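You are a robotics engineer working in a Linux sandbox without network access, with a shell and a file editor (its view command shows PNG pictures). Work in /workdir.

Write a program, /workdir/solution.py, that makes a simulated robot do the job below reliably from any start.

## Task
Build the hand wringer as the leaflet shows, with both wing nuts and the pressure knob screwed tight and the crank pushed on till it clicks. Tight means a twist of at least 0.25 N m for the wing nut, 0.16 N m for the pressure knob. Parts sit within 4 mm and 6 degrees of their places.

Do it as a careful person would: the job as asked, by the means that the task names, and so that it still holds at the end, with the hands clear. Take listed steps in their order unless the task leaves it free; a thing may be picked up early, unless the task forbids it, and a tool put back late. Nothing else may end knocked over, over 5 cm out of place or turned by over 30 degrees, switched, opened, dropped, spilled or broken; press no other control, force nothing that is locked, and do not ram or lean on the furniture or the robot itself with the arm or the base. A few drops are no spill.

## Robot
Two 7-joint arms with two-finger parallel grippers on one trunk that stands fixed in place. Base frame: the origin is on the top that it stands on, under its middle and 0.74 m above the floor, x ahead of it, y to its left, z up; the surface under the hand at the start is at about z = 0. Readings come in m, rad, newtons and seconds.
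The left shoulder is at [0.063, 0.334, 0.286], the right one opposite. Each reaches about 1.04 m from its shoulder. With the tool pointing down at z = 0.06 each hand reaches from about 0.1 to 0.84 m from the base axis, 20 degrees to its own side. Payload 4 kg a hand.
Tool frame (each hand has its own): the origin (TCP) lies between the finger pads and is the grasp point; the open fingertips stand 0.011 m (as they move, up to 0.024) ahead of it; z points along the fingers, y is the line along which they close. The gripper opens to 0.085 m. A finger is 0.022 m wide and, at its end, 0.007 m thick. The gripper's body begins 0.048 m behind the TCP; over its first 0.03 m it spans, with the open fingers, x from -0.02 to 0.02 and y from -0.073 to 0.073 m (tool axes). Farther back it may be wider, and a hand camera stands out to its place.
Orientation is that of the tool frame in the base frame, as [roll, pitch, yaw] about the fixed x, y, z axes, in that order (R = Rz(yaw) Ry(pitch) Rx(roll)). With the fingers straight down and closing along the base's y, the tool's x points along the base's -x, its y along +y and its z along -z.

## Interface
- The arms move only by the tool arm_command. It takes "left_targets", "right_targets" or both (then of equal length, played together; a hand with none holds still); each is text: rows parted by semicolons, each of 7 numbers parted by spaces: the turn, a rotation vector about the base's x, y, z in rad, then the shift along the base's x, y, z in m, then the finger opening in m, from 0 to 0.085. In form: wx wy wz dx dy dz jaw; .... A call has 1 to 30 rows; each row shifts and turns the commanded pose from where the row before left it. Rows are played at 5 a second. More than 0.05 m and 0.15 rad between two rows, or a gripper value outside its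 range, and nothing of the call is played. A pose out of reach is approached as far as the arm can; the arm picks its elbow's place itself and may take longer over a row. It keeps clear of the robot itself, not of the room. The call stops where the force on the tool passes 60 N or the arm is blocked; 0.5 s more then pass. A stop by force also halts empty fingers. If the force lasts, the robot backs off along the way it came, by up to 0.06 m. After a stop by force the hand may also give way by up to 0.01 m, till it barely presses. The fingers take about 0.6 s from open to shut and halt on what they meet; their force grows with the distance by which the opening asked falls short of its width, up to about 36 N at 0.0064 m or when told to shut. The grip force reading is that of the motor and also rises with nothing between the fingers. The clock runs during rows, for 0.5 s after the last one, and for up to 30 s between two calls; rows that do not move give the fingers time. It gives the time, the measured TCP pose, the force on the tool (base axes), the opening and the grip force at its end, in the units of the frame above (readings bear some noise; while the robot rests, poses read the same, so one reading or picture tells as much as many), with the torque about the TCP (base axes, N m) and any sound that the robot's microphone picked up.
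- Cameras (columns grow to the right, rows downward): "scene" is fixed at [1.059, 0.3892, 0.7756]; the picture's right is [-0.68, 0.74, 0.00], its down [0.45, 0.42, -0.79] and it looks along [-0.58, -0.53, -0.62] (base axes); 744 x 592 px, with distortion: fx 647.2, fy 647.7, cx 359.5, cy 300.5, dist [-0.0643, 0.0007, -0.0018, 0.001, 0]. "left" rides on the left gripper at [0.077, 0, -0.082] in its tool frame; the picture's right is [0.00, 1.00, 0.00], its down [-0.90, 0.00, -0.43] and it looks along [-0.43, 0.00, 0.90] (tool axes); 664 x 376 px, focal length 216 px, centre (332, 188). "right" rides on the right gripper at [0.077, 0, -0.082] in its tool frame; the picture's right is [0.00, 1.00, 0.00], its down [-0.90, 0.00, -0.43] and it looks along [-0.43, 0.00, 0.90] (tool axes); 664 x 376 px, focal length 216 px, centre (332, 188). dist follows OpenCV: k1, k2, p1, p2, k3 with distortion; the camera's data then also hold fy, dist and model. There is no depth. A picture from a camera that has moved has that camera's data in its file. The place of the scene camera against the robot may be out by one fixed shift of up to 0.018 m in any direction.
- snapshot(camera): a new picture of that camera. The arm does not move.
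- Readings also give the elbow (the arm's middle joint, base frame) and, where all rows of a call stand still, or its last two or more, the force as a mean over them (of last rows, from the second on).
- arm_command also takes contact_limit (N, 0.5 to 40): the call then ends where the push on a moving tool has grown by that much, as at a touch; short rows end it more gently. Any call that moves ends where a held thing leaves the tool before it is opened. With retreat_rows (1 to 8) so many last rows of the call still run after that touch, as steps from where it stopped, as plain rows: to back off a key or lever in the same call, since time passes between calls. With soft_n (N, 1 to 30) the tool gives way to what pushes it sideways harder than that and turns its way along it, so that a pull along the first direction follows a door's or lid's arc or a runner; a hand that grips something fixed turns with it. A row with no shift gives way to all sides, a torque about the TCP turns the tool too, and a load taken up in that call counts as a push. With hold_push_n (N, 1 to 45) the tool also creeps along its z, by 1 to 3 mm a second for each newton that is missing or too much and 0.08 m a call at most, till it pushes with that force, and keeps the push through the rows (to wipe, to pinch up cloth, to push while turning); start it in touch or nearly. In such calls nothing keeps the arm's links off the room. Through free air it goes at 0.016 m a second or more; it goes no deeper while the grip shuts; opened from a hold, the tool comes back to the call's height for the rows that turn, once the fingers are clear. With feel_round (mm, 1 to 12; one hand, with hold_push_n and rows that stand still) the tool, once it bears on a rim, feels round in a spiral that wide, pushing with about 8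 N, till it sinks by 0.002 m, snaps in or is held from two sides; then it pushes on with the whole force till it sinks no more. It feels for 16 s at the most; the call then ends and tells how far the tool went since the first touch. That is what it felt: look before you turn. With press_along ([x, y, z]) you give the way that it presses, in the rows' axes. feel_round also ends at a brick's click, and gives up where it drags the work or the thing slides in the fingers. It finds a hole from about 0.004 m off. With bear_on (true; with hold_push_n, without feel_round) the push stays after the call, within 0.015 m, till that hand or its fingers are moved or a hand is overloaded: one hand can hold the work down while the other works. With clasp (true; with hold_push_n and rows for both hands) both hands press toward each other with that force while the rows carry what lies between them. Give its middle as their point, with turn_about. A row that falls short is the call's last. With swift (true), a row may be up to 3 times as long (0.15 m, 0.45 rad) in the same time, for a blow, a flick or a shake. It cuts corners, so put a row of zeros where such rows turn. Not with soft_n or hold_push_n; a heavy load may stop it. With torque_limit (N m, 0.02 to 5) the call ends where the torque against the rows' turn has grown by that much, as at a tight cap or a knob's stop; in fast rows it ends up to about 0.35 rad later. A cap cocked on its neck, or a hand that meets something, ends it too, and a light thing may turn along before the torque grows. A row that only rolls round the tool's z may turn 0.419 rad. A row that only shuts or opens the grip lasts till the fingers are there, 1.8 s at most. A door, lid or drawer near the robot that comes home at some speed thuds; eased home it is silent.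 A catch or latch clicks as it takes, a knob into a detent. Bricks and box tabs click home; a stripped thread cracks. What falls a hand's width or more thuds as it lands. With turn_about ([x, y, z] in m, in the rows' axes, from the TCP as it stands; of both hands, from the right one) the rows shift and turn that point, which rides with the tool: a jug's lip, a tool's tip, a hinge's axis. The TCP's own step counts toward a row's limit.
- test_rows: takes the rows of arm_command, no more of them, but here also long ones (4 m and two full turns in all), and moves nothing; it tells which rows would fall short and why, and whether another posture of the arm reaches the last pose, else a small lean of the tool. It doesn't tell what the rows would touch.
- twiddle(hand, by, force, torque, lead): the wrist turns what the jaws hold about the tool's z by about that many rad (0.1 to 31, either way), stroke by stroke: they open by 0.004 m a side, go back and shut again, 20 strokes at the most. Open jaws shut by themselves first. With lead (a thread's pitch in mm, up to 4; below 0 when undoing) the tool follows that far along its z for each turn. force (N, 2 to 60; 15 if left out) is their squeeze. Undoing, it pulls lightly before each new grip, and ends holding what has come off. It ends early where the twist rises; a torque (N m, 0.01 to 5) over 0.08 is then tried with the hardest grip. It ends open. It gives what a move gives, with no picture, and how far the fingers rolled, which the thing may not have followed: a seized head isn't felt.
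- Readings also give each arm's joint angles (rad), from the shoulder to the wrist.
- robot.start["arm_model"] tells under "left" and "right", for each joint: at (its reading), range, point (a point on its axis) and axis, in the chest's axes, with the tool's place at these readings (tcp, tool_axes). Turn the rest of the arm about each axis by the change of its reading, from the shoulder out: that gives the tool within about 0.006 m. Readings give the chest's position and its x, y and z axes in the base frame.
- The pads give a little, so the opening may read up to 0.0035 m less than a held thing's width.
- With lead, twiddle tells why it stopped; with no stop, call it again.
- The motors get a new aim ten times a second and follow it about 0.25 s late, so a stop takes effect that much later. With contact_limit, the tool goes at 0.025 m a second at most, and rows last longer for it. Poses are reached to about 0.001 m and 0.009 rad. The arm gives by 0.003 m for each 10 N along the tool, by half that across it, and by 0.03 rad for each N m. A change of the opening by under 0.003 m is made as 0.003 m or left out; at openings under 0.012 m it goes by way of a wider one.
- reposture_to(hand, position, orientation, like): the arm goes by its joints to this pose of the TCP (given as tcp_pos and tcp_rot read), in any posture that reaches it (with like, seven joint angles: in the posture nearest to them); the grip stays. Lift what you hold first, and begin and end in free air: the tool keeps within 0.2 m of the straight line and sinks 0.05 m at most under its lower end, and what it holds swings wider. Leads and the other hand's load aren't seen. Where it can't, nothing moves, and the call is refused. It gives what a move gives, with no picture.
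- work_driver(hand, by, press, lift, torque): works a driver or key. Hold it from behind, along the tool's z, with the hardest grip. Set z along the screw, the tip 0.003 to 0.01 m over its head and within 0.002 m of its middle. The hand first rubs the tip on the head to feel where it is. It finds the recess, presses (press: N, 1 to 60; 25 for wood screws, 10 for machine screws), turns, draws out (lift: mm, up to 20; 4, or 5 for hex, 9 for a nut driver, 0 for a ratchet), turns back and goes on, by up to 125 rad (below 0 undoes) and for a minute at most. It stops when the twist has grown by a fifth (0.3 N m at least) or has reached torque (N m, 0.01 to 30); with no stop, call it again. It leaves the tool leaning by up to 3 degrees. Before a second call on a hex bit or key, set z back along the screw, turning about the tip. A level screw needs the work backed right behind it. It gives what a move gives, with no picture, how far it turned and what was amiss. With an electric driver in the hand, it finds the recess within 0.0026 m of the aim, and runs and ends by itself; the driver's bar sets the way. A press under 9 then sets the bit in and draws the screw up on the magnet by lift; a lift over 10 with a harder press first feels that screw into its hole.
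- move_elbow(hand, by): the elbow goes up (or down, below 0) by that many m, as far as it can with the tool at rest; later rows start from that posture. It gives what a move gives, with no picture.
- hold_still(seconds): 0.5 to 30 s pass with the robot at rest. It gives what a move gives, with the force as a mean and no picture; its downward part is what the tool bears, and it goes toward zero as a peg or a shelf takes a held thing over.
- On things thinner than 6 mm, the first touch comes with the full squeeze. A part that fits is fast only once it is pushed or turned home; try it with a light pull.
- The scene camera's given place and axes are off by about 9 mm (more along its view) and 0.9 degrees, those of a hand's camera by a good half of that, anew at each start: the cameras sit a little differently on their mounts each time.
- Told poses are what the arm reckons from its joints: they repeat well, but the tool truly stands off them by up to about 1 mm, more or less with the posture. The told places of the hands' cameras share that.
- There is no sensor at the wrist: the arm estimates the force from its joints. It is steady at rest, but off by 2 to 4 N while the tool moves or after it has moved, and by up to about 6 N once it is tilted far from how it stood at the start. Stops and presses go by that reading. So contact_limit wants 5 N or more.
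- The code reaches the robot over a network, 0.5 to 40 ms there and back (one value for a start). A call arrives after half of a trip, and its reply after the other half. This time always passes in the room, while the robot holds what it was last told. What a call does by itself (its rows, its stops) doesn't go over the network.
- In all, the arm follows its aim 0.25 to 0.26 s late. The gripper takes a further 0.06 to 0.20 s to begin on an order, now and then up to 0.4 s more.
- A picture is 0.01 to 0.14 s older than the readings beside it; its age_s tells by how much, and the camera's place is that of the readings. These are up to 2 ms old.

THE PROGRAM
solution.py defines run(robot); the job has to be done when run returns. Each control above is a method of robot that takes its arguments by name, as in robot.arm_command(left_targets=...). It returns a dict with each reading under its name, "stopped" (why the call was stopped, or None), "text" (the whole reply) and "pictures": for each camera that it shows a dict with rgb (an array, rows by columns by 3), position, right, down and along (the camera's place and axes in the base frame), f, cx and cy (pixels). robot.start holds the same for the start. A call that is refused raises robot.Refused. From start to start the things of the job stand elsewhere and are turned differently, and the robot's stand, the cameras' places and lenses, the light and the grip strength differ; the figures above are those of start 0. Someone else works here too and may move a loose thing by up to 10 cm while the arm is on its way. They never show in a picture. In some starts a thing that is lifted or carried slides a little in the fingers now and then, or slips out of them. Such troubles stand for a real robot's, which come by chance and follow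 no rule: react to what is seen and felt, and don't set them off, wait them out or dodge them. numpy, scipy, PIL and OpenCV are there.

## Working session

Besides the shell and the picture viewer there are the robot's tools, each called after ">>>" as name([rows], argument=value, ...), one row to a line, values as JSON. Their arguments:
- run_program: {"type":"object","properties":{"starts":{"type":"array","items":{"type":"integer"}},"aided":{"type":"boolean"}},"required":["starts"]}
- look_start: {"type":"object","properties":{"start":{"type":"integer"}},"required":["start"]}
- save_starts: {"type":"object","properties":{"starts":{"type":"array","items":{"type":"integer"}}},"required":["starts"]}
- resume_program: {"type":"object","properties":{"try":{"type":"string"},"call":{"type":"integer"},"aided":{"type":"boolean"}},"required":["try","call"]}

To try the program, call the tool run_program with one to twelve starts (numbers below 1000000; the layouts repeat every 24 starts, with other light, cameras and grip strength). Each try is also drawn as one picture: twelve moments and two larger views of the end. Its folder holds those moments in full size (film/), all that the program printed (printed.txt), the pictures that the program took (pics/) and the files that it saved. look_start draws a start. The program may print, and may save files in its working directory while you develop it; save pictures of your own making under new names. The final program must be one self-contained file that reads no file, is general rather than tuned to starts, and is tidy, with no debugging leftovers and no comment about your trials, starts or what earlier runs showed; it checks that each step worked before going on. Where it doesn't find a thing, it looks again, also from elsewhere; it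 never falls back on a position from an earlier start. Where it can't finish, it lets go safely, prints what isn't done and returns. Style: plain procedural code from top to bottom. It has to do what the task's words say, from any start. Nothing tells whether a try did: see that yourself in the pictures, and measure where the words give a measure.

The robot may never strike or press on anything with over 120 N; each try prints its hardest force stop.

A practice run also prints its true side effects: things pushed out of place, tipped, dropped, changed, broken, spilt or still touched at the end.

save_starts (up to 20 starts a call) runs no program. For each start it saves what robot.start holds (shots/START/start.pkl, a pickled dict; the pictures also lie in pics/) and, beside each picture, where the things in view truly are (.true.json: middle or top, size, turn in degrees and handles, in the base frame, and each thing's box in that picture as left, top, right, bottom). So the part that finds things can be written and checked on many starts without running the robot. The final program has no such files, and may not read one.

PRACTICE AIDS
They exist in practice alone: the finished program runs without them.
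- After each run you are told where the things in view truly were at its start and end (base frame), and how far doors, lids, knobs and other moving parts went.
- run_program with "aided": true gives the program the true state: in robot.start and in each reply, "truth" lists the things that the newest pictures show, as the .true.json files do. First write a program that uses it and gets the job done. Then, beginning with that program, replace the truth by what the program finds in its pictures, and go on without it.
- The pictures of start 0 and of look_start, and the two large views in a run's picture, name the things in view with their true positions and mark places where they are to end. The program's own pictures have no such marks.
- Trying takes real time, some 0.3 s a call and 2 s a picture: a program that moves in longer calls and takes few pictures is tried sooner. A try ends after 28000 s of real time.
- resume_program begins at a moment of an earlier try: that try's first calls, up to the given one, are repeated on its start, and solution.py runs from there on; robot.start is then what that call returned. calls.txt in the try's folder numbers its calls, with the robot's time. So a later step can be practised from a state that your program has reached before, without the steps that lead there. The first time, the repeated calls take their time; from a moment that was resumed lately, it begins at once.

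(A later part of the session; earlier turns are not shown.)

```bash
cd /workdir && cat seg.sh; awk '/CHECKPOINT 2 /{f=1} f' runs/038_start160/log.txt | grep -v "^picture\|    fit\|registered\|^located\|^refound" | cut -c1-260 | sed -n '1,200p' | grep -n "" | sed -n '18,200p' | tail -110
```

```text
#!/bin/bash
# seg.sh run step [pattern]
awk -v s="$2" '/^CHECKPOINT/{p=($2==s)} p' runs/$1*/log.txt | grep -E "${3:-^PLAN|^DROP|^TROUBLE|^FATAL|^located|^refound|TRUTH|gripped|still|seated|^  left}" | cut -c1-${W:-170}
91:    judge lower bearing [0.169 0.033 0.013] [-0.002  0.007  1.   ] 46 score 1.19 share 0.42
92:    judge lower bearing [0.17  0.031 0.015] [ 0.013 -1.    -0.013] 16 score 1.22 share 0.42
93:    judge lower bearing [0.16  0.03  0.018] [-1.    -0.014 -0.003] -25 score 0.69 share 0.36
94:    judge lower bearing [0.171 0.03  0.019] [-1.    -0.021 -0.005] 9 score 1.38 share 0.44
95:    judge lower bearing [0.175 0.025 0.029] [-1.    -0.018  0.006] 37 score 1.26 share 0.42
96:    judge lower bearing [0.174 0.028 0.024] [ 0.006 -0.009  1.   ] 45 score 1.21 share 0.40
97:    judge lower bearing [0.173 0.029 0.015] [ 0.015 -1.    -0.005] 62 score 1.23 share 0.45
98:    judge lower bearing [0.179 0.017 0.019] [-1.     0.023  0.005] 3 score 0.82 share 0.35
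99:route right [array([ 0.203, -0.123,  0.226]), array([ 0.214, -0.123,  0.278])] [ 0.214 -0.123  0.278]
100:142 arm_command {} 342.0 
101:    right off [-0.142 -0.124  0.375] 0.0 q [ 0.895 -0.031 -0.061  2.171 -0.002  1.002 -0.955] F [ 0.   1.6 -2.4] T [-0.16 -0.15  0.03] w 85.2
102:143 reposture_to {'hand': 'right'} 346.6 
103:    right off [-0.445  0.189 -0.524] 0.2 q [ 0.997 -0.108 -0.094  2.164  0.145  1.045  0.421] F [-0.4 -1.  -1.9] T [ 0.23 -0.2   0.16] w 85.2
104:144 reposture_to {'hand': 'right'} 351.2 
105:    right off [ 0.065 -0.091 -0.291] 0.3 q [ 1.173 -0.171 -0.07   2.149  0.298  1.087  1.766] F [ 0.   1.  -1.3] T [-0.05 -0.13 -0.06] w 85.2
106:145 snapshot {'camera': 'right'} None 
107:route right [array([ 0.214, -0.123,  0.278]), array([ 0.287, -0.256,  0.251])] [ 0.287 -0.256  0.251]
108:146 reposture_to {'hand': 'right'} 355.9 
109:    right off [-0.387 -0.031  0.361] 0.3 q [ 0.454 -0.108  0.026  2.203 -0.126  1.141  0.431] F [ 0.7 -0.2 -0.8] T [0.07 0.07 0.12] w 85.2
110:147 reposture_to {'hand': 'right'} 360.5 
111:    right off [-0.404 -0.065  0.218] 0.1 q [-0.099 -0.024  0.272  2.246 -0.545  1.194 -0.925] F [0.6 1.7 0. ] T [-0.19  0.29  0.09] w 85.2
112:148 snapshot {'camera': 'right'} None 
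113:route right [array([ 0.287, -0.256,  0.251]), array([ 0.37 , -0.123,  0.202])] [ 0.37  -0.123  0.202]
114:149 reposture_to {'hand': 'right'} 363.1 
115:    right off [ 0.263  0.424 -0.406] 0.3 q [ 0.407  0.627 -0.01   1.484 -0.202  1.546 -0.358] F [-1.7 -0.8 -0.8] T [ 0.07 -0.2  -0.01] w 85.2
116:150 snapshot {'camera': 'right'} None 
117:route right [array([ 0.37 , -0.123,  0.202]), array([ 0.287, -0.041,  0.202])] [ 0.287 -0.041  0.202]
118:151 reposture_to {'hand': 'right'} 366.1 
119:    right off [0.038 0.566 0.561] 0.1 q [ 1.093  0.599 -0.012  1.527  0.244  1.515  0.387] F [-0.3  0.1 -1. ] T [ 0.02 -0.22  0.12] w 85.2
120:152 snapshot {'camera': 'right'} None 
121:  sweep lower bearing 0.88 [0.165 0.027 0.015]
122:  sweep lower bearing 0.43 [0.189 0.019 0.019]
123:    judge lower bearing [0.171 0.031 0.013] [-0.011 -0.024  1.   ] 46 score 1.00 share 0.37
124:    judge lower bearing [0.17  0.031 0.015] [ 0.017 -1.    -0.004] -20 score 1.02 share 0.40
125:    judge lower bearing [0.172 0.033 0.012] [0.032 0.054 0.998] 140 score 1.19 share 0.47
126:    judge lower bearing [0.168 0.033 0.014] [ 0.001 -0.01   1.   ] 122 score 1.01 share 0.40
127:    judge lower bearing [0.166 0.026 0.015] [-0.059 -0.997  0.044] -36 score 0.96 share 0.44
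128:    judge lower bearing [0.178 0.031 0.015] [-0.022 -0.999  0.034] 51 score 1.00 share 0.45
129:    judge lower bearing [0.177 0.029 0.015] [ 0.007 -1.    -0.017] 34 score 0.84 share 0.35
130:    judge lower bearing [0.177 0.03  0.015] [ 0.011 -1.     0.003] 79 score 0.84 share 0.35
131:    judge lower bearing [0.178 0.029 0.015] [-0.012 -1.    -0.016] -19 score 0.82 share 0.37
132:    judge lower bearing [0.189 0.02  0.019] [-1.    -0.02  -0.022] 128 score 0.63 share 0.37
133:    tumbled 2 [ 0.416 -0.163  0.229] [ 0.011 -0.843 -0.538] 140 share 0.20 cover 0.48 merit 0.53
134:    tumbled 4 [ 0.426 -0.166  0.233] [-0.923  0.054  0.382] -12 share 0.21 cover 0.47 merit 0.53
135:    tumbled 5 [ 0.43  -0.168  0.234] [-0.148 -0.293 -0.945] -112 share 0.21 cover 0.45 merit 0.51
136:    tumbled 11 [ 0.417 -0.161  0.231] [-0.003 -0.839  0.544] -39 share 0.18 cover 0.46 merit 0.49
137:    tumbled 12 [ 0.415 -0.164  0.228] [ 0.     0.834 -0.552] -40 share 0.18 cover 0.46 merit 0.48
138:153 arm_command {} 375.7 
139:    right off [-0.062  0.466  0.361] 0.1 q [ 1.093  0.6   -0.014  1.527  0.244  1.515  0.387] F [-0.3  0.  -1. ] T [ 0.03 -0.23  0.07] w 85.2
140:route right [array([ 0.287, -0.041,  0.202]), array([ 0.45 , -0.123,  0.269])] [ 0.45  -0.123  0.269]
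141:154 reposture_to {'hand': 'right'} 379.7 
142:    right off [0.084 0.049 0.189] 0.2 q [ 0.75   0.471 -0.059  1.546  0.143  1.379  1.499] F [-2.8 -0.1 -0.9] T [ 0.09 -0.44  0.13] w 85.2
143:155 reposture_to {'hand': 'right'} 383.7 
144:    right off [-0.204  0.468  0.193] 0.3 q [ 0.44   0.353 -0.066  1.55   0.028  1.243  2.627] F [-1.4 -0.7 -1.9] T [ 0.14 -0.31  0.06] w 85.2
145:156 snapshot {'camera': 'right'} None 
146:route right [array([ 0.45 , -0.123,  0.269]), array([0.287, 0.04 , 0.269])] [0.287 0.04  0.269]
147:157 reposture_to {'hand': 'right'} 389.5 
148:    right off [-0.015  0.116 -0.085] 0.2 q [ 0.637  0.339 -0.028  1.569  0.016  1.237  0.904] F [ 1.3 -0.4  1.4] T [0.08 0.14 0.07] w 85.2
149:158 reposture_to {'hand': 'right'} 395.2 
150:    right off [ 0.326  0.081 -0.183] 0.1 q [ 0.824  0.335 -0.012  1.574  0.003  1.234 -0.84 ] F [ 0.6  0.1 -1.5] T [ 0.03 -0.04  0.16] w 85.2
151:159 reposture_to {'hand': 'right'} 400.9 
152:    right off [-0.194  0.094  0.167] 0.1 q [ 1.025  0.332  0.01   1.58  -0.002  1.23  -2.583] F [ 1.  -0.1 -1.6] T [0.09 0.12 0.17] w 85.2
153:160 snapshot {'camera': 'right'} None 
154:route right [array([0.287, 0.039, 0.269]), array([ 0.124, -0.123,  0.269])] [ 0.124 -0.123  0.269]
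155:161 reposture_to {'hand': 'right'} 405.6 
156:    right off [-0.317 -0.493 -0.464] 0.0 q [ 1.208 -0.178 -0.045  2.145 -0.009  1.175 -1.25 ] F [-0.3 -0.2 -0.1] T [ 0.11 -0.05  0.13] w 85.2
157:162 snapshot {'camera': 'right'} None 
158:route right [array([ 0.124, -0.124,  0.268]), array([ 0.287, -0.286,  0.269])] [ 0.287 -0.286  0.269]
159:163 reposture_to {'hand': 'right'} 410.1 
160:    right off [-0.198  0.193  0.036] 0.3 q [ 0.731 -0.166  0.007  2.133  0.003  1.178  0.056] F [-0.3  0.6 -0.6] T [-0.02 -0.15  0.04] w 85.2
161:164 reposture_to {'hand': 'right'} 414.6 
162:    right off [0.287 0.212 0.032] 0.3 q [ 0.258 -0.141  0.066  2.115  0.009  1.164  1.37 ] F [-1.6  1.9 -2.1] T [-0.29 -0.14  0.2 ] w 85.2
163:165 snapshot {'camera': 'right'} None 
164:  sweep lower bearing 0.92 [0.167 0.027 0.015]
165:  sweep lower bearing 0.39 [ 0.152 -0.012  0.019]
166:    judge lower bearing [0.171 0.03  0.019] [-1.    -0.006 -0.01 ] -37 score 1.13 share 0.36
167:    judge lower bearing [0.17  0.031 0.015] [ 0.003 -1.    -0.009] 16 score 1.07 share 0.35
168:    judge lower bearing [0.172 0.03  0.016] [ 0.026 -0.999 -0.02 ] 50 score 1.04 share 0.35
169:    judge lower bearing [0.169 0.029 0.016] [-0.037 -0.999 -0.034] -42 score 1.14 share 0.40
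170:    judge lower bearing [0.167 0.026 0.015] [-0.017 -1.     0.023] -39 score 1.01 share 0.40
171:    judge lower bearing [ 0.14  -0.013  0.018] [-1.     0.02   0.007] 163 score 0.34 share 0.24
172:    judge lower bearing [ 0.141 -0.014  0.025] [-0.006 -1.    -0.009] -108 score 0.33 share 0.26
173:    judge lower bearing [ 0.161 -0.001  0.03 ] [-1.     0.002  0.009] 4 score 0.31 share 0.22
174:    judge lower bearing [ 0.144 -0.018  0.026] [-0.009 -1.    -0.028] -95 score 0.34 share 0.26
175:    judge lower bearing [ 0.152 -0.013  0.017] [-1.    -0.008 -0.022] -85 score 0.25 share 0.22
176:  sweep lower bearing 0.92 [0.167 0.027 0.015]
177:  sweep lower bearing 0.39 [ 0.152 -0.012  0.019]
178:    judge lower bearing [0.171 0.03  0.019] [-1.    -0.006 -0.01 ] -37 score 1.13 share 0.36
179:    judge lower bearing [0.17  0.031 0.015] [ 0.003 -1.    -0.009] 16 score 1.07 share 0.35
180:    judge lower bearing [0.172 0.03  0.016] [ 0.026 -0.999 -0.02 ] 50 score 1.04 share 0.35
181:    judge lower bearing [0.169 0.029 0.016] [-0.037 -0.999 -0.034] -42 score 1.14 share 0.40
182:    judge lower bearing [0.167 0.026 0.015] [-0.017 -1.     0.023] -39 score 1.01 share 0.40
183:    judge lower bearing [ 0.14  -0.013  0.018] [-1.     0.02   0.007] 163 score 0.34 share 0.24
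184:    judge lower bearing [ 0.141 -0.014  0.025] [-0.006 -1.    -0.009] -108 score 0.33 share 0.26
185:    judge lower bearing [ 0.161 -0.001  0.03 ] [-1.     0.002  0.009] 4 score 0.31 share 0.22
186:    judge lower bearing [ 0.144 -0.018  0.026] [-0.009 -1.    -0.028] -95 score 0.34 share 0.26
187:    judge lower bearing [ 0.152 -0.013  0.017] [-1.    -0.008 -0.022] -85 score 0.25 share 0.22
188:    tumbled 12 [ 0.063 -0.002  0.087] [ 0.182 -0.845  0.502] 63 share 0.35 cover 0.44 merit 0.64
189:    tumbled 2 [ 0.063 -0.002  0.088] [-0.189  0.844  0.502] -118 share 0.33 cover 0.44 merit 0.62
190:    tumbled 3 [ 0.058 -0.008  0.083] [0.648 0.32  0.691] -69 share 0.26 cover 0.51 merit 0.61
191:    tumbled 4 [ 0.062 -0.005  0.088] [-0.299  0.828  0.474] -98 share 0.31 cover 0.45 merit 0.61
192:    tumbled 7 [ 0.059 -0.013  0.086] [ 0.162 -0.851  0.5  ] 59 share 0.34 cover 0.41 merit 0.60
193:route right [array([ 0.287, -0.286,  0.269]), array([ 0.09, -0.06,  0.23])] [ 0.09 -0.06  0.23]
194:166 reposture_to {'hand': 'right'} 436.3 
195:    right off [ 0.716 -0.038 -0.291] 0.2 q [ 0.525 -0.171  0.002  2.293 -0.377  0.969 -0.042] F [ 1.6 -1.1 -1.3] T [0.32 0.32 0.03] w 85.2
196:167 reposture_to {'hand': 'right'} 441.1 
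197:    right off [-0.422 -0.224 -0.425] 0.2 q [ 0.85  -0.195 -0.038  2.47  -0.756  0.763 -1.491] F [ 1.5  2.  -0.4] T [-0.12  0.31  0.26] w 85.2
198:168 snapshot {'camera': 'right'} None 
199:route right [array([ 0.09, -0.06,  0.23]), array([ 0.077, -0.002,  0.181])] [ 0.077 -0.002  0.181]
200:169 reposture_to {'hand': 'right'} 444.1 
```

```bash
cd /workdir && awk '/CHECKPOINT 15 /{f=1} f' runs/038_start162/log.txt | grep -v "^picture" | cut -c1-230 | tail -75
```

```text
    fit [ 1.39  -1.051  0.513] [ 0.644  0.515 -3.083] 0.62 [0.154 0.226 0.26 ]
  seated crank [-0.375 -1.31   0.708] 1.1 0.62
route left [array([ 0.461, -0.015,  0.205]), array([ 0.462, -0.016,  0.205])] [ 0.462 -0.016  0.205]
829 reposture_to {'hand': 'left'} 1788.5 
    left off [0.208 0.155 0.409] 0.2 q [ 0.202  1.1   -0.36   0.852 -0.476  1.808 -0.967] F [-3.8  1.1 -0.6] T [-0.34 -0.35 -0.01] w 25.3
830 snapshot {'camera': 'left'} None 
831 snapshot {'camera': 'right'} None 
  registered right [ 0.167  0.493 -0.409] [0.19  0.853 1.442] 0.78 [0.36  0.175 0.406]
  registered left [-0.349  0.412 -0.623] [1.712 2.045 1.882] 0.76 [0.505 0.288 0.682]
    fit [-0.127 -0.108 -0.078] [-0.195 -0.977  0.451] 0.65 [0.271 0.223 0.159]
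    fit [-0.157 -0.051 -0.036] [-0.193 -1.068  0.659] 0.66 [0.287 0.233 0.165]
    fit [-0.206 -0.486  0.1  ] [ 0.681 -0.969 -0.58 ] 0.65 [0.299 0.246 0.16 ]
    fit [-0.144 -0.055 -0.039] [-0.17  -1.019  0.668] 0.66 [0.286 0.232 0.165]
    fit [ 0.232 -0.139  0.099] [-0.157  4.383  1.07 ] 0.43 [0.347 0.286 0.19 ]
NOTE share 0.6532631009962949
NOTE crank raised by 88.2
route left [array([ 0.462, -0.016,  0.205]), array([0.284, 0.534, 0.36 ])] [0.284 0.534 0.36 ]
832 reposture_to {'hand': 'left'} 1792.1 
    left off [ 0.489 -0.353  0.073] 0.3 q [-0.253  0.555 -0.141  1.248 -0.248  1.656 -0.88 ] F [-0.2 -0.6 -1.1] T [ 0.08 -0.1  -0.01] w 25.3
833 reposture_to {'hand': 'left'} 1794.3 
    left off [-0.267 -0.585 -0.26 ] 0.2 q [-0.656 -0.019  0.084  1.703  0.002  1.457 -0.834] F [-1.3 -0.1 -0.5] T [ 0.02 -0.09 -0.11] w 25.3
834 arm_command {} 1795.0 
    right off [ 0.1 -0.2 -0.4] 0.2 q [ 0.857  0.459 -0.023  1.873  0.239  1.065  0.55 ] F [ 0.   0.  -0.5] T [ 0.   -0.06 -0.08] w 32.9
route right [array([ 0.325, -0.107,  0.151]), array([ 0.322, -0.072,  0.149])] [ 0.322 -0.072  0.129]
835 reposture_to {'hand': 'right'} 1797.7 
    right off [0.247 0.49  0.169] 0.3 q [ 0.6    0.885 -0.038  1.323 -0.169  1.712  1.08 ] F [ 0.2 -1.1 -1.3] T [ 0.03 -0.08 -0.32] w 32.9
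836 arm_command {} 1798.4 
    right off [-0.053 -0.21   0.169] 0.2 q [ 0.599  0.915 -0.04   1.333 -0.166  1.672  1.086] F [ 0.6 -0.3  0.9] T [ 0.04 -0.21 -0.15] w 32.9
837 arm_command {'contact_limit': 25} 1801.4 
    right off [-0.66   0.056 -0.351] 0.2 q [ 0.609  0.913 -0.054  1.525 -0.169  1.478  1.096] F [ 1.4 -0.2 -0.1] T [ 0.17  0.09 -0.28] w 32.9
838 arm_command {'contact_limit': 25} 1802.7 
    right off [-0.224 -0.204 -0.393] 0.3 q [ 0.651  0.876 -0.033  1.588 -0.14   1.349  1.052] F [-0.9  0.   0.4] T [-0.02 -0.19 -0.08] w 33.3
839 arm_command {'contact_limit': 25} 1803.7 
    right off [-0.465  0.136 -0.404] 0.1 q [ 0.712  0.824  0.012  1.67  -0.124  1.211  1.011] F [ 1.2 -0.8  1.5] T [ 0.1   0.07 -0.25] w 33.3
840 arm_command {'contact_limit': 25} 1804.7 
    right off [-0.964  0.107 -0.732] 0.3 q [ 0.766  0.784  0.04   1.742 -0.091  1.082  0.948] F [-1.3 -0.3  0.7] T [ 0.05 -0.32 -0.1 ] w 33.3
841 arm_command {'contact_limit': 25} 1805.7 
    right off [-0.367 -0.578  0.43 ] 0.1 q [ 0.833  0.742  0.079  1.813 -0.044  0.953  0.873] F [-2.1 -0.7  0.2] T [-0.06 -0.24 -0.14] w 33.3
842 arm_command {'contact_limit': 25} 1806.7 
    right off [-1.259  0.094 -0.343] 0.2 q [0.911 0.714 0.129 1.876 0.007 0.833 0.78 ] F [-2.8 -0.6  0.6] T [ 0.09 -0.17 -0.06] w 33.3
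843 arm_command {'contact_limit': 25} 1807.8 
    right off [-1.015 -0.17  -0.075] 0.2 q [1.004 0.689 0.197 1.939 0.07  0.721 0.672] F [-1.7 -0.8 -0.8] T [ 0.13  0.04 -0.09] w 33.3
844 arm_command {'contact_limit': 25} 1808.6 
    right off [-0.015 -0.384  0.034] 0.2 q [1.016 0.684 0.197 1.953 0.07  0.714 0.66 ] F [ 1.6 -0.2  0.1] T [ 0.06  0.17 -0.16] w 32.9
845 arm_command {} 1810.1 
    right off [-0.569  0.361 -0.014] 0.2 q [1.037 0.579 0.192 1.873 0.079 0.899 0.648] F [ 2.7 -1.2 -0.4] T [ 0.03  0.27 -0.21] w 32.9
route left [array([0.284, 0.534, 0.36 ]), array([ 0.488, -0.016,  0.18 ])] [ 0.488 -0.016  0.18 ]
846 reposture_to {'hand': 'left'} 1813.5 
    left off [-0.3    0.565  0.45 ] 0.2 q [-0.22   0.604 -0.129  1.18  -0.225  1.674 -0.895] F [ 0.2 -0.6 -1.2] T [ 0.1  -0.03 -0.1 ] w 25.3
847 reposture_to {'hand': 'left'} 1815.7 
    left off [-0.353 -0.57   0.017] 0.1 q [ 0.209  1.206 -0.375  0.695 -0.445  1.864 -0.984] F [-2.7  0.1 -1.3] T [-0.12  0.   -0.05] w 25.3
848 snapshot {'camera': 'left'} None 
849 snapshot {'camera': 'right'} None 
  registered right [0.412 0.505 0.009] [-1.372  0.838  0.164] 0.73 [0.425 0.269 0.557]
  registered left [ 0.045  0.591 -0.572] [2.164 1.946 3.088] 0.77 [0.465 0.323 0.639]
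    fit [-0.577 -0.195 -0.461] [-0.327 -1.485 -0.192] 0.66 [0.134 0.265 0.208]
    fit [-0.69  -0.235 -0.392] [-0.61  -1.438 -0.416] 0.66 [0.138 0.29  0.232]
    fit [-0.543 -0.422 -0.395] [-0.701  1.032  0.161] 0.65 [0.133 0.295 0.233]
    fit [-0.699 -0.23  -0.392] [-0.604 -1.457 -0.41 ] 0.66 [0.138 0.29  0.233]
    fit [-0.537 -0.139 -0.335] [-0.444  1.177  0.042] 0.65 [0.131 0.299 0.236]
NOTE share 0.6556195250942786
NOTE crank raised by -1.5
route right [array([ 0.327, -0.071,  0.212]), array([ 0.278, -0.535,  0.36 ])] [ 0.278 -0.535  0.36 ]
850 arm_command {} 1817.8 
    right off [-0.269 -0.639  0.086] 0.3 q [1.056 0.393 0.215 1.726 0.093 1.225 0.677] F [-0.8 -0.1  0.5] T [ 0.14 -0.23 -0.03] w 32.9
851 reposture_to {'hand': 'right'} 1820.8 
    right off [ 0.59  -0.655  0.627] 0.0 q [ 0.148  0.168  0.117  1.731  0.045  1.339 -0.061] F [0.2 1.2 0.5] T [-0.16 -0.05 -0.03] w 32.9
852 reposture_to {'hand': 'right'} 1823.8 
    right off [-0.257 -0.104 -0.407] 0.1 q [-0.485 -0.04   0.262  1.726  0.01   1.456 -0.827] F [ 3.3  0.  -0.9] T [-0.08  0.51 -0.1 ] w 32.9
route left [array([ 0.488, -0.016,  0.18 ]), array([0.284, 0.534, 0.36 ])] [0.284 0.534 0.36 ]
853 reposture_to {'hand': 'left'} 1826.2 
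    left off [-0.062  0.505  0.378] 0.1 q [-0.262  0.606 -0.162  1.171 -0.229  1.682 -0.892] F [-0.6  0.8 -1.4] T [-0.34 -0.05  0.06] w 25.3
854 reposture_to {'hand': 'left'} 1829.2 
    left off [ 0.517 -0.217 -0.26 ] 0.3 q [-0.651 -0.017  0.086  1.705  0.005  1.454 -0.831] F [-1.8  0.7 -1.3] T [-0.04 -0.15  0.03] w 25.3
CHECKPOINT 16 calls 854 clock 1829.2 cpu 196
```

```bash
cd /workdir && awk '/CHECKPOINT 2 /{f=1} f' runs/038_start160/log.txt | grep -v "^picture\|    fit\|registered\|^located\|^refound\|judge\|sweep\|tumbled" | cut -c1-230 | awk '/^PLAN lower bearing \[\(.right., 3.2/{g=1} g' | head -120; ls runs/038_start162/F*.png | tail -2
```

```text
PLAN lower bearing [('right', 3.2, 0.0), ('right', 0.0, 0.0)]  [-1.  0. -0.] [28.743  0.    13.   ] [0.287 0.14  0.018]
183 arm_command {} 512.0 
    right off [ 0.096 -0.053 -0.107] 0.2 q [ 1.379  0.717 -0.03   1.304 -0.126  1.653 -0.248] F [-2.1  0.5 -2. ] T [-0.17 -0.2   0.37] w 43.6
TROUBLE the right hand found no way to its goal
plan lower bearing 112 248
PLAN lower bearing [('right', 3.8, 0.0), ('right', 0.0, 0.0)]  [-1.  0. -0.] [28.743  0.    13.   ] [0.287 0.14  0.018]
184 arm_command {} 524.7 
    right off [ 0.096 -0.053 -0.107] 0.2 q [ 1.379  0.717 -0.03   1.304 -0.126  1.653 -0.248] F [-2.2  0.2 -2. ] T [-0.13 -0.2   0.34] w 43.6
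TROUBLE the right hand found no way to its goal
plan lower bearing 112 248
PLAN lower bearing [('left', 3.1, 0.0), ('left', 0.5, 0.0)]  [1. 0. 0.] [-28.743   0.     13.   ] [0.287 0.14  0.018]
route right [array([0.087, 0.075, 0.202]), array([ 0.278, -0.535,  0.36 ])] [ 0.278 -0.535  0.36 ]
185 reposture_to {'hand': 'right'} 537.8 
    right off [ 0.048 -0.34  -0.069] 0.3 q [ 0.658  0.456 -0.028  1.461 -0.08   1.583 -0.431] F [-3.3  0.9 -1. ] T [-0.14 -0.33  0.21] w 43.6
186 reposture_to {'hand': 'right'} 540.4 
    right off [-0.345 -0.597 -0.186] 0.2 q [-0.058  0.209 -0.016  1.588 -0.04   1.522 -0.616] F [-0.3  1.3  0.6] T [-0.18 -0.03  0.11] w 43.6
187 reposture_to {'hand': 'right'} 542.8 
    right off [-0.152  0.437 -0.622] 0.2 q [-0.609 -0.033  0.147  1.721  0.003  1.456 -0.819] F [ 0.3  1.4 -1.5] T [-0.09  0.04  0.1 ] w 43.6
route left [array([0.284, 0.534, 0.36 ]), array([0.083, 0.133, 0.212])] [0.083 0.133 0.212]
188 reposture_to {'hand': 'left'} 545.5 
    left off [-0.043  0.031  0.328] 0.3 q [ 0.068 -0.058  0.094  1.897  0.005  1.3   -0.122] F [0.7 0.5 0.5] T [-0.12  0.14  0.  ] w 71.6
189 reposture_to {'hand': 'left'} 548.2 
    left off [-0.484 -0.182 -0.285] 0.2 q [ 0.737 -0.103  0.033  2.11   0.     1.134  0.559] F [ 0.5 -0.9  0.6] T [0.14 0.18 0.1 ] w 71.2
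190 reposture_to {'hand': 'left'} 550.9 
    left off [-0.354 -0.239  0.466] 0.1 q [ 1.403 -0.15  -0.042  2.318 -0.003  0.974  1.236] F [ 1.2  0.  -0.4] T [ 0.12  0.07 -0.05] w 71.6
191 snapshot {'camera': 'left'} None 
192 arm_command {} 552.1 
    left off [-0.254 -0.239  0.466] 0.1 q [ 1.401 -0.15  -0.042  2.318 -0.005  0.974  1.237] F [ 1.2  0.1 -0.4] T [ 0.11  0.07 -0.05] w 43.6
route left [array([0.083, 0.134, 0.327]), array([-0.09 ,  0.278,  0.617]), array([-0.029, -0.094,  0.152])] [-0.029 -0.094  0.152]
193 arm_command {} 553.4 
    left off [-0.154  0.061  0.166] 0.2 q [ 1.424 -0.276 -0.017  2.007 -0.003  1.405  1.237] F [ 0.7 -0.6 -0.1] T [0.08 0.05 0.02] w 43.6
194 reposture_to {'hand': 'left'} 555.3 
    left off [-0.166  0.52  -0.038] 0.4 q [ 1.833 -0.447 -0.103  1.651 -0.049  1.618  1.037] F [ 0.9 -2.   0.2] T [ 0.51  0.12 -0.25] w 43.6
195 reposture_to {'hand': 'left'} 557.1 
    left off [-0.128  0.489  0.084] 0.3 q [ 2.286 -0.604 -0.161  1.297 -0.099  1.81   0.808] F [ 0.  -0.6  0.6] T [ 0.04  0.   -0.22] w 43.6
refused left [ 2.286 -0.604 -0.161  1.297 -0.099  1.81   0.808] [2.253 0.267 0.016 1.164 0.175 1.858 0.697] [-0.09   0.279  0.617] [-0.129  0.007  0.434] [-0.607 -0.035  0.147  1.717  0.005  1.459 -0.817] None
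route left [array([-0.09 ,  0.278,  0.617]), array([-0.029, -0.094,  0.172])] [-0.029 -0.094  0.152]
refused left [ 2.286 -0.604 -0.161  1.297 -0.099  1.81   0.808] [2.254 0.252 0.017 1.163 0.18  1.871 0.707] [-0.09   0.279  0.617] [-0.124  0.011  0.441] [-0.607 -0.035  0.147  1.717  0.005  1.459 -0.817] None
route left [array([-0.09 ,  0.278,  0.617]), array([-0.029, -0.094,  0.197])] [-0.029 -0.094  0.152]
refused left [ 2.286 -0.604 -0.161  1.297 -0.099  1.81   0.808] [2.294 0.245 0.117 1.159 0.132 1.87  0.768] [-0.09   0.279  0.617] [-0.12   0.01   0.444] [-0.607 -0.035  0.147  1.717  0.005  1.459 -0.817] None
route left [array([-0.09 ,  0.278,  0.617]), array([-0.029, -0.094,  0.152])] [-0.029 -0.094  0.152]
refused left [ 2.286 -0.604 -0.161  1.297 -0.099  1.81   0.808] [2.253 0.267 0.016 1.164 0.175 1.858 0.697] [-0.09   0.279  0.617] [-0.129  0.007  0.434] [-0.607 -0.035  0.147  1.717  0.005  1.459 -0.817] None
route left [array([-0.09 ,  0.278,  0.617]), array([-0.029, -0.094,  0.172])] [-0.029 -0.094  0.152]
refused left [ 2.286 -0.604 -0.161  1.297 -0.099  1.81   0.808] [2.254 0.252 0.017 1.163 0.18  1.871 0.707] [-0.09   0.279  0.617] [-0.124  0.011  0.441] [-0.607 -0.035  0.147  1.717  0.005  1.459 -0.817] None
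route left [array([-0.09 ,  0.278,  0.617]), array([-0.029, -0.094,  0.197])] [-0.029 -0.094  0.152]
refused left [ 2.286 -0.604 -0.161  1.297 -0.099  1.81   0.808] [2.294 0.245 0.117 1.159 0.132 1.87  0.768] [-0.09   0.279  0.617] [-0.12   0.01   0.444] [-0.607 -0.035  0.147  1.717  0.005  1.459 -0.817] None
route left [array([-0.09 ,  0.278,  0.617]), array([-0.029, -0.094,  0.152])] [-0.029 -0.094  0.152]
refused left [ 2.286 -0.604 -0.161  1.297 -0.099  1.81   0.808] [2.253 0.267 0.016 1.164 0.175 1.858 0.697] [-0.09   0.279  0.617] [-0.129  0.007  0.434] [-0.607 -0.035  0.147  1.717  0.005  1.459 -0.817] None
route left [array([-0.09 ,  0.278,  0.617]), array([-0.029, -0.094,  0.172])] [-0.029 -0.094  0.152]
refused left [ 2.286 -0.604 -0.161  1.297 -0.099  1.81   0.808] [2.254 0.252 0.017 1.163 0.18  1.871 0.707] [-0.09   0.279  0.617] [-0.124  0.011  0.441] [-0.607 -0.035  0.147  1.717  0.005  1.459 -0.817] None
route left [array([-0.09 ,  0.278,  0.617]), array([-0.029, -0.094,  0.197])] [-0.029 -0.094  0.152]
refused left [ 2.286 -0.604 -0.161  1.297 -0.099  1.81   0.808] [2.294 0.245 0.117 1.159 0.132 1.87  0.768] [-0.09   0.279  0.617] [-0.12   0.01   0.444] [-0.607 -0.035  0.147  1.717  0.005  1.459 -0.817] None
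TROUBLE the left hand found no way to its goal
plan lower bearing 112 248
PLAN lower bearing [('left', 3.1, 0.0), ('left', 0.5, 0.0)]  [1. 0. 0.] [-28.743   0.     13.   ] [0.287 0.14  0.018]
route left [array([-0.09 ,  0.278,  0.617]), array([0.083, 0.133, 0.257])] [0.083 0.133 0.212]
196 reposture_to {'hand': 'left'} 567.6 
    left off [ 0.4    0.212 -0.873] 0.3 q [ 1.862 -0.417 -0.075  1.749 -0.058  1.489  1.028] F [-1.4  0.2  1.4] T [ 0.12 -0.08  0.16] w 43.6
197 reposture_to {'hand': 'left'} 569.5 
    left off [ 0.747  0.216 -0.841] 0.2 q [ 1.426 -0.215 -0.01   2.203 -0.005  1.154  1.243] F [ 0.  -0.4  0.1] T [ 0.08 -0.06  0.14] w 43.2
198 arm_command {} 570.4 
    left off [ 0.247  0.216 -0.241] 0.1 q [ 1.419 -0.148 -0.023  2.318 -0.005  0.974  1.239] F [ 0.  -0.2  0.7] T [0.13 0.09 0.  ] w 43.2
199 snapshot {'camera': 'left'} None 
200 arm_command {} 571.2 
    left off [0.247 0.116 0.259] 0.1 q [ 1.419 -0.15  -0.021  2.316 -0.005  0.976  1.239] F [ 0.  -0.4  0.6] T [0.15 0.09 0.  ] w 43.6
route left [array([0.083, 0.134, 0.327]), array([-0.09 ,  0.278,  0.617]), array([-0.029, -0.094,  0.152])] [-0.029 -0.094  0.152]
201 arm_command {} 572.6 
    left off [0.047 0.316 0.159] 0.2 q [ 1.4   -0.274 -0.03   2.007 -0.01   1.407  1.248] F [ 0.2 -1.1 -0.8] T [ 0.23  0.21 -0.01] w 43.6
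202 reposture_to {'hand': 'left'} 577.0 
    left off [0.288 0.1   0.003] 0.2 q [ 1.799 -0.445 -0.106  1.653 -0.068  1.618 -0.016] F [ 1.1 -1.3  0.4] T [ 0.14  0.22 -0.15] w 43.2
203 reposture_to {'hand': 'left'} 581.4 
    left off [ 0.154 -0.37   0.123] 0.4 q [ 2.239 -0.602 -0.152  1.293 -0.127  1.819 -1.307] F [ 0.2 -0.5 -0.6] T [-0.11  0.15 -0.29] w 43.6
refused left [ 2.239 -0.602 -0.152  1.293 -0.127  1.819 -1.307] [ 2.23   0.268  0.02   1.162  0.161  1.862 -1.931] [-0.09   0.278  0.617] [-0.123  0.005  0.434] [-0.607 -0.035  0.147  1.717  0.005  1.459 -0.817] None
route left [array([-0.09 ,  0.278,  0.637]), array([-0.029, -0.094,  0.172])] [-0.029 -0.094  0.152]
204 arm_command {} 582.2 
    left off [ 0.154 -0.67  -0.077] 0.4 q [ 2.224 -0.562 -0.155  1.197 -0.133  1.876 -1.306] F [-0.3  0.5 -0.5] T [-0.13  0.13 -0.12] w 43.2
refused left [ 2.224 -0.562 -0.155  1.197 -0.133  1.876 -1.306] [ 2.223  0.273  0.02   1.113  0.163  1.904 -1.921] [-0.09   0.278  0.637] [-0.121  0.003  0.447] [-0.607 -0.035  0.147  1.717  0.005  1.459 -0.817] None
route left [array([-0.09 ,  0.278,  0.657]), array([-0.029, -0.094,  0.197])] [-0.029 -0.094  0.152]
205 arm_command {} 583.0 
    left off [ 0.154  0.43  -0.477] 0.4 q [ 2.229 -0.522 -0.166  1.098 -0.124  1.934 -1.323] F [ 0.6  0.  -0.1] T [-0.02  0.33 -0.21] w 43.6
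refused left [ 2.229 -0.522 -0.166  1.098 -0.124  1.934 -1.323] [ 2.265  0.286  0.114  1.06   0.119  1.932 -1.868] [-0.09   0.279  0.656] [-0.123 -0.001  0.457] [-0.607 -0.035  0.147  1.717  0.005  1.459 -0.817] None
route left [array([-0.09 ,  0.278,  0.657]), array([-0.029, -0.094,  0.152])] [-0.029 -0.094  0.152]
refused left [ 2.229 -0.522 -0.166  1.098 -0.124  1.934 -1.323] [ 2.225  0.308  0.013  1.065  0.163  1.92  -1.939] [-0.09   0.279  0.656] [-0.132 -0.005  0.447] [-0.607 -0.035  0.147  1.717  0.005  1.459 -0.817] None
route left [array([-0.09 ,  0.278,  0.657]), array([-0.029, -0.094,  0.172])] [-0.029 -0.094  0.152]
refused left [ 2.229 -0.522 -0.166  1.098 -0.124  1.934 -1.323] [ 2.225  0.293  0.015  1.064  0.167  1.933 -1.929] [-0.09   0.279  0.656] [-0.127 -0.001  0.454] [-0.607 -0.035  0.147  1.717  0.005  1.459 -0.817] None
route left [array([-0.09 ,  0.278,  0.657]), array([-0.339,  0.035,  0.687]), array([-0.029, -0.094,  0.197])] [-0.029 -0.094  0.152]
206 reposture_to {'hand': 'left'} 586.0 
    left off [-0.168  0.293 -0.473] 0.4 q [ 2.674  0.278  0.059  0.407  0.211  1.82  -1.761] F [1.  0.5 0. ] T [ 0.01  0.28 -0.33] w 43.2
207 reposture_to {'hand': 'left'} 588.8 
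    left off [0.595 0.591 0.264] 0.3 q [ 2.309  1.066  0.407  1.063  0.363  1.915 -2.405] F [-0.5 -0.4  0.6] T [0.  0.  0.3] w 43.6
208 arm_command {} 589.8 
    left off [ 0.095 -0.309 -0.736] 0.3 q [ 2.307  1.134  0.396  1.07   0.333  1.854 -2.45 ] F [-0.2 -0.1  1.1] T [ 0.01 -0.17  0.38] w 43.6
209 snapshot {'camera': 'left'} None 
  still [0.078 0.178 0.294] 0.20
FATAL the left hand found no way to its goal
CHECKPOINT 16 calls 209 clock 589.8 cpu 201
runs/038_start162/F131.png
runs/038_start162/F133.png
```

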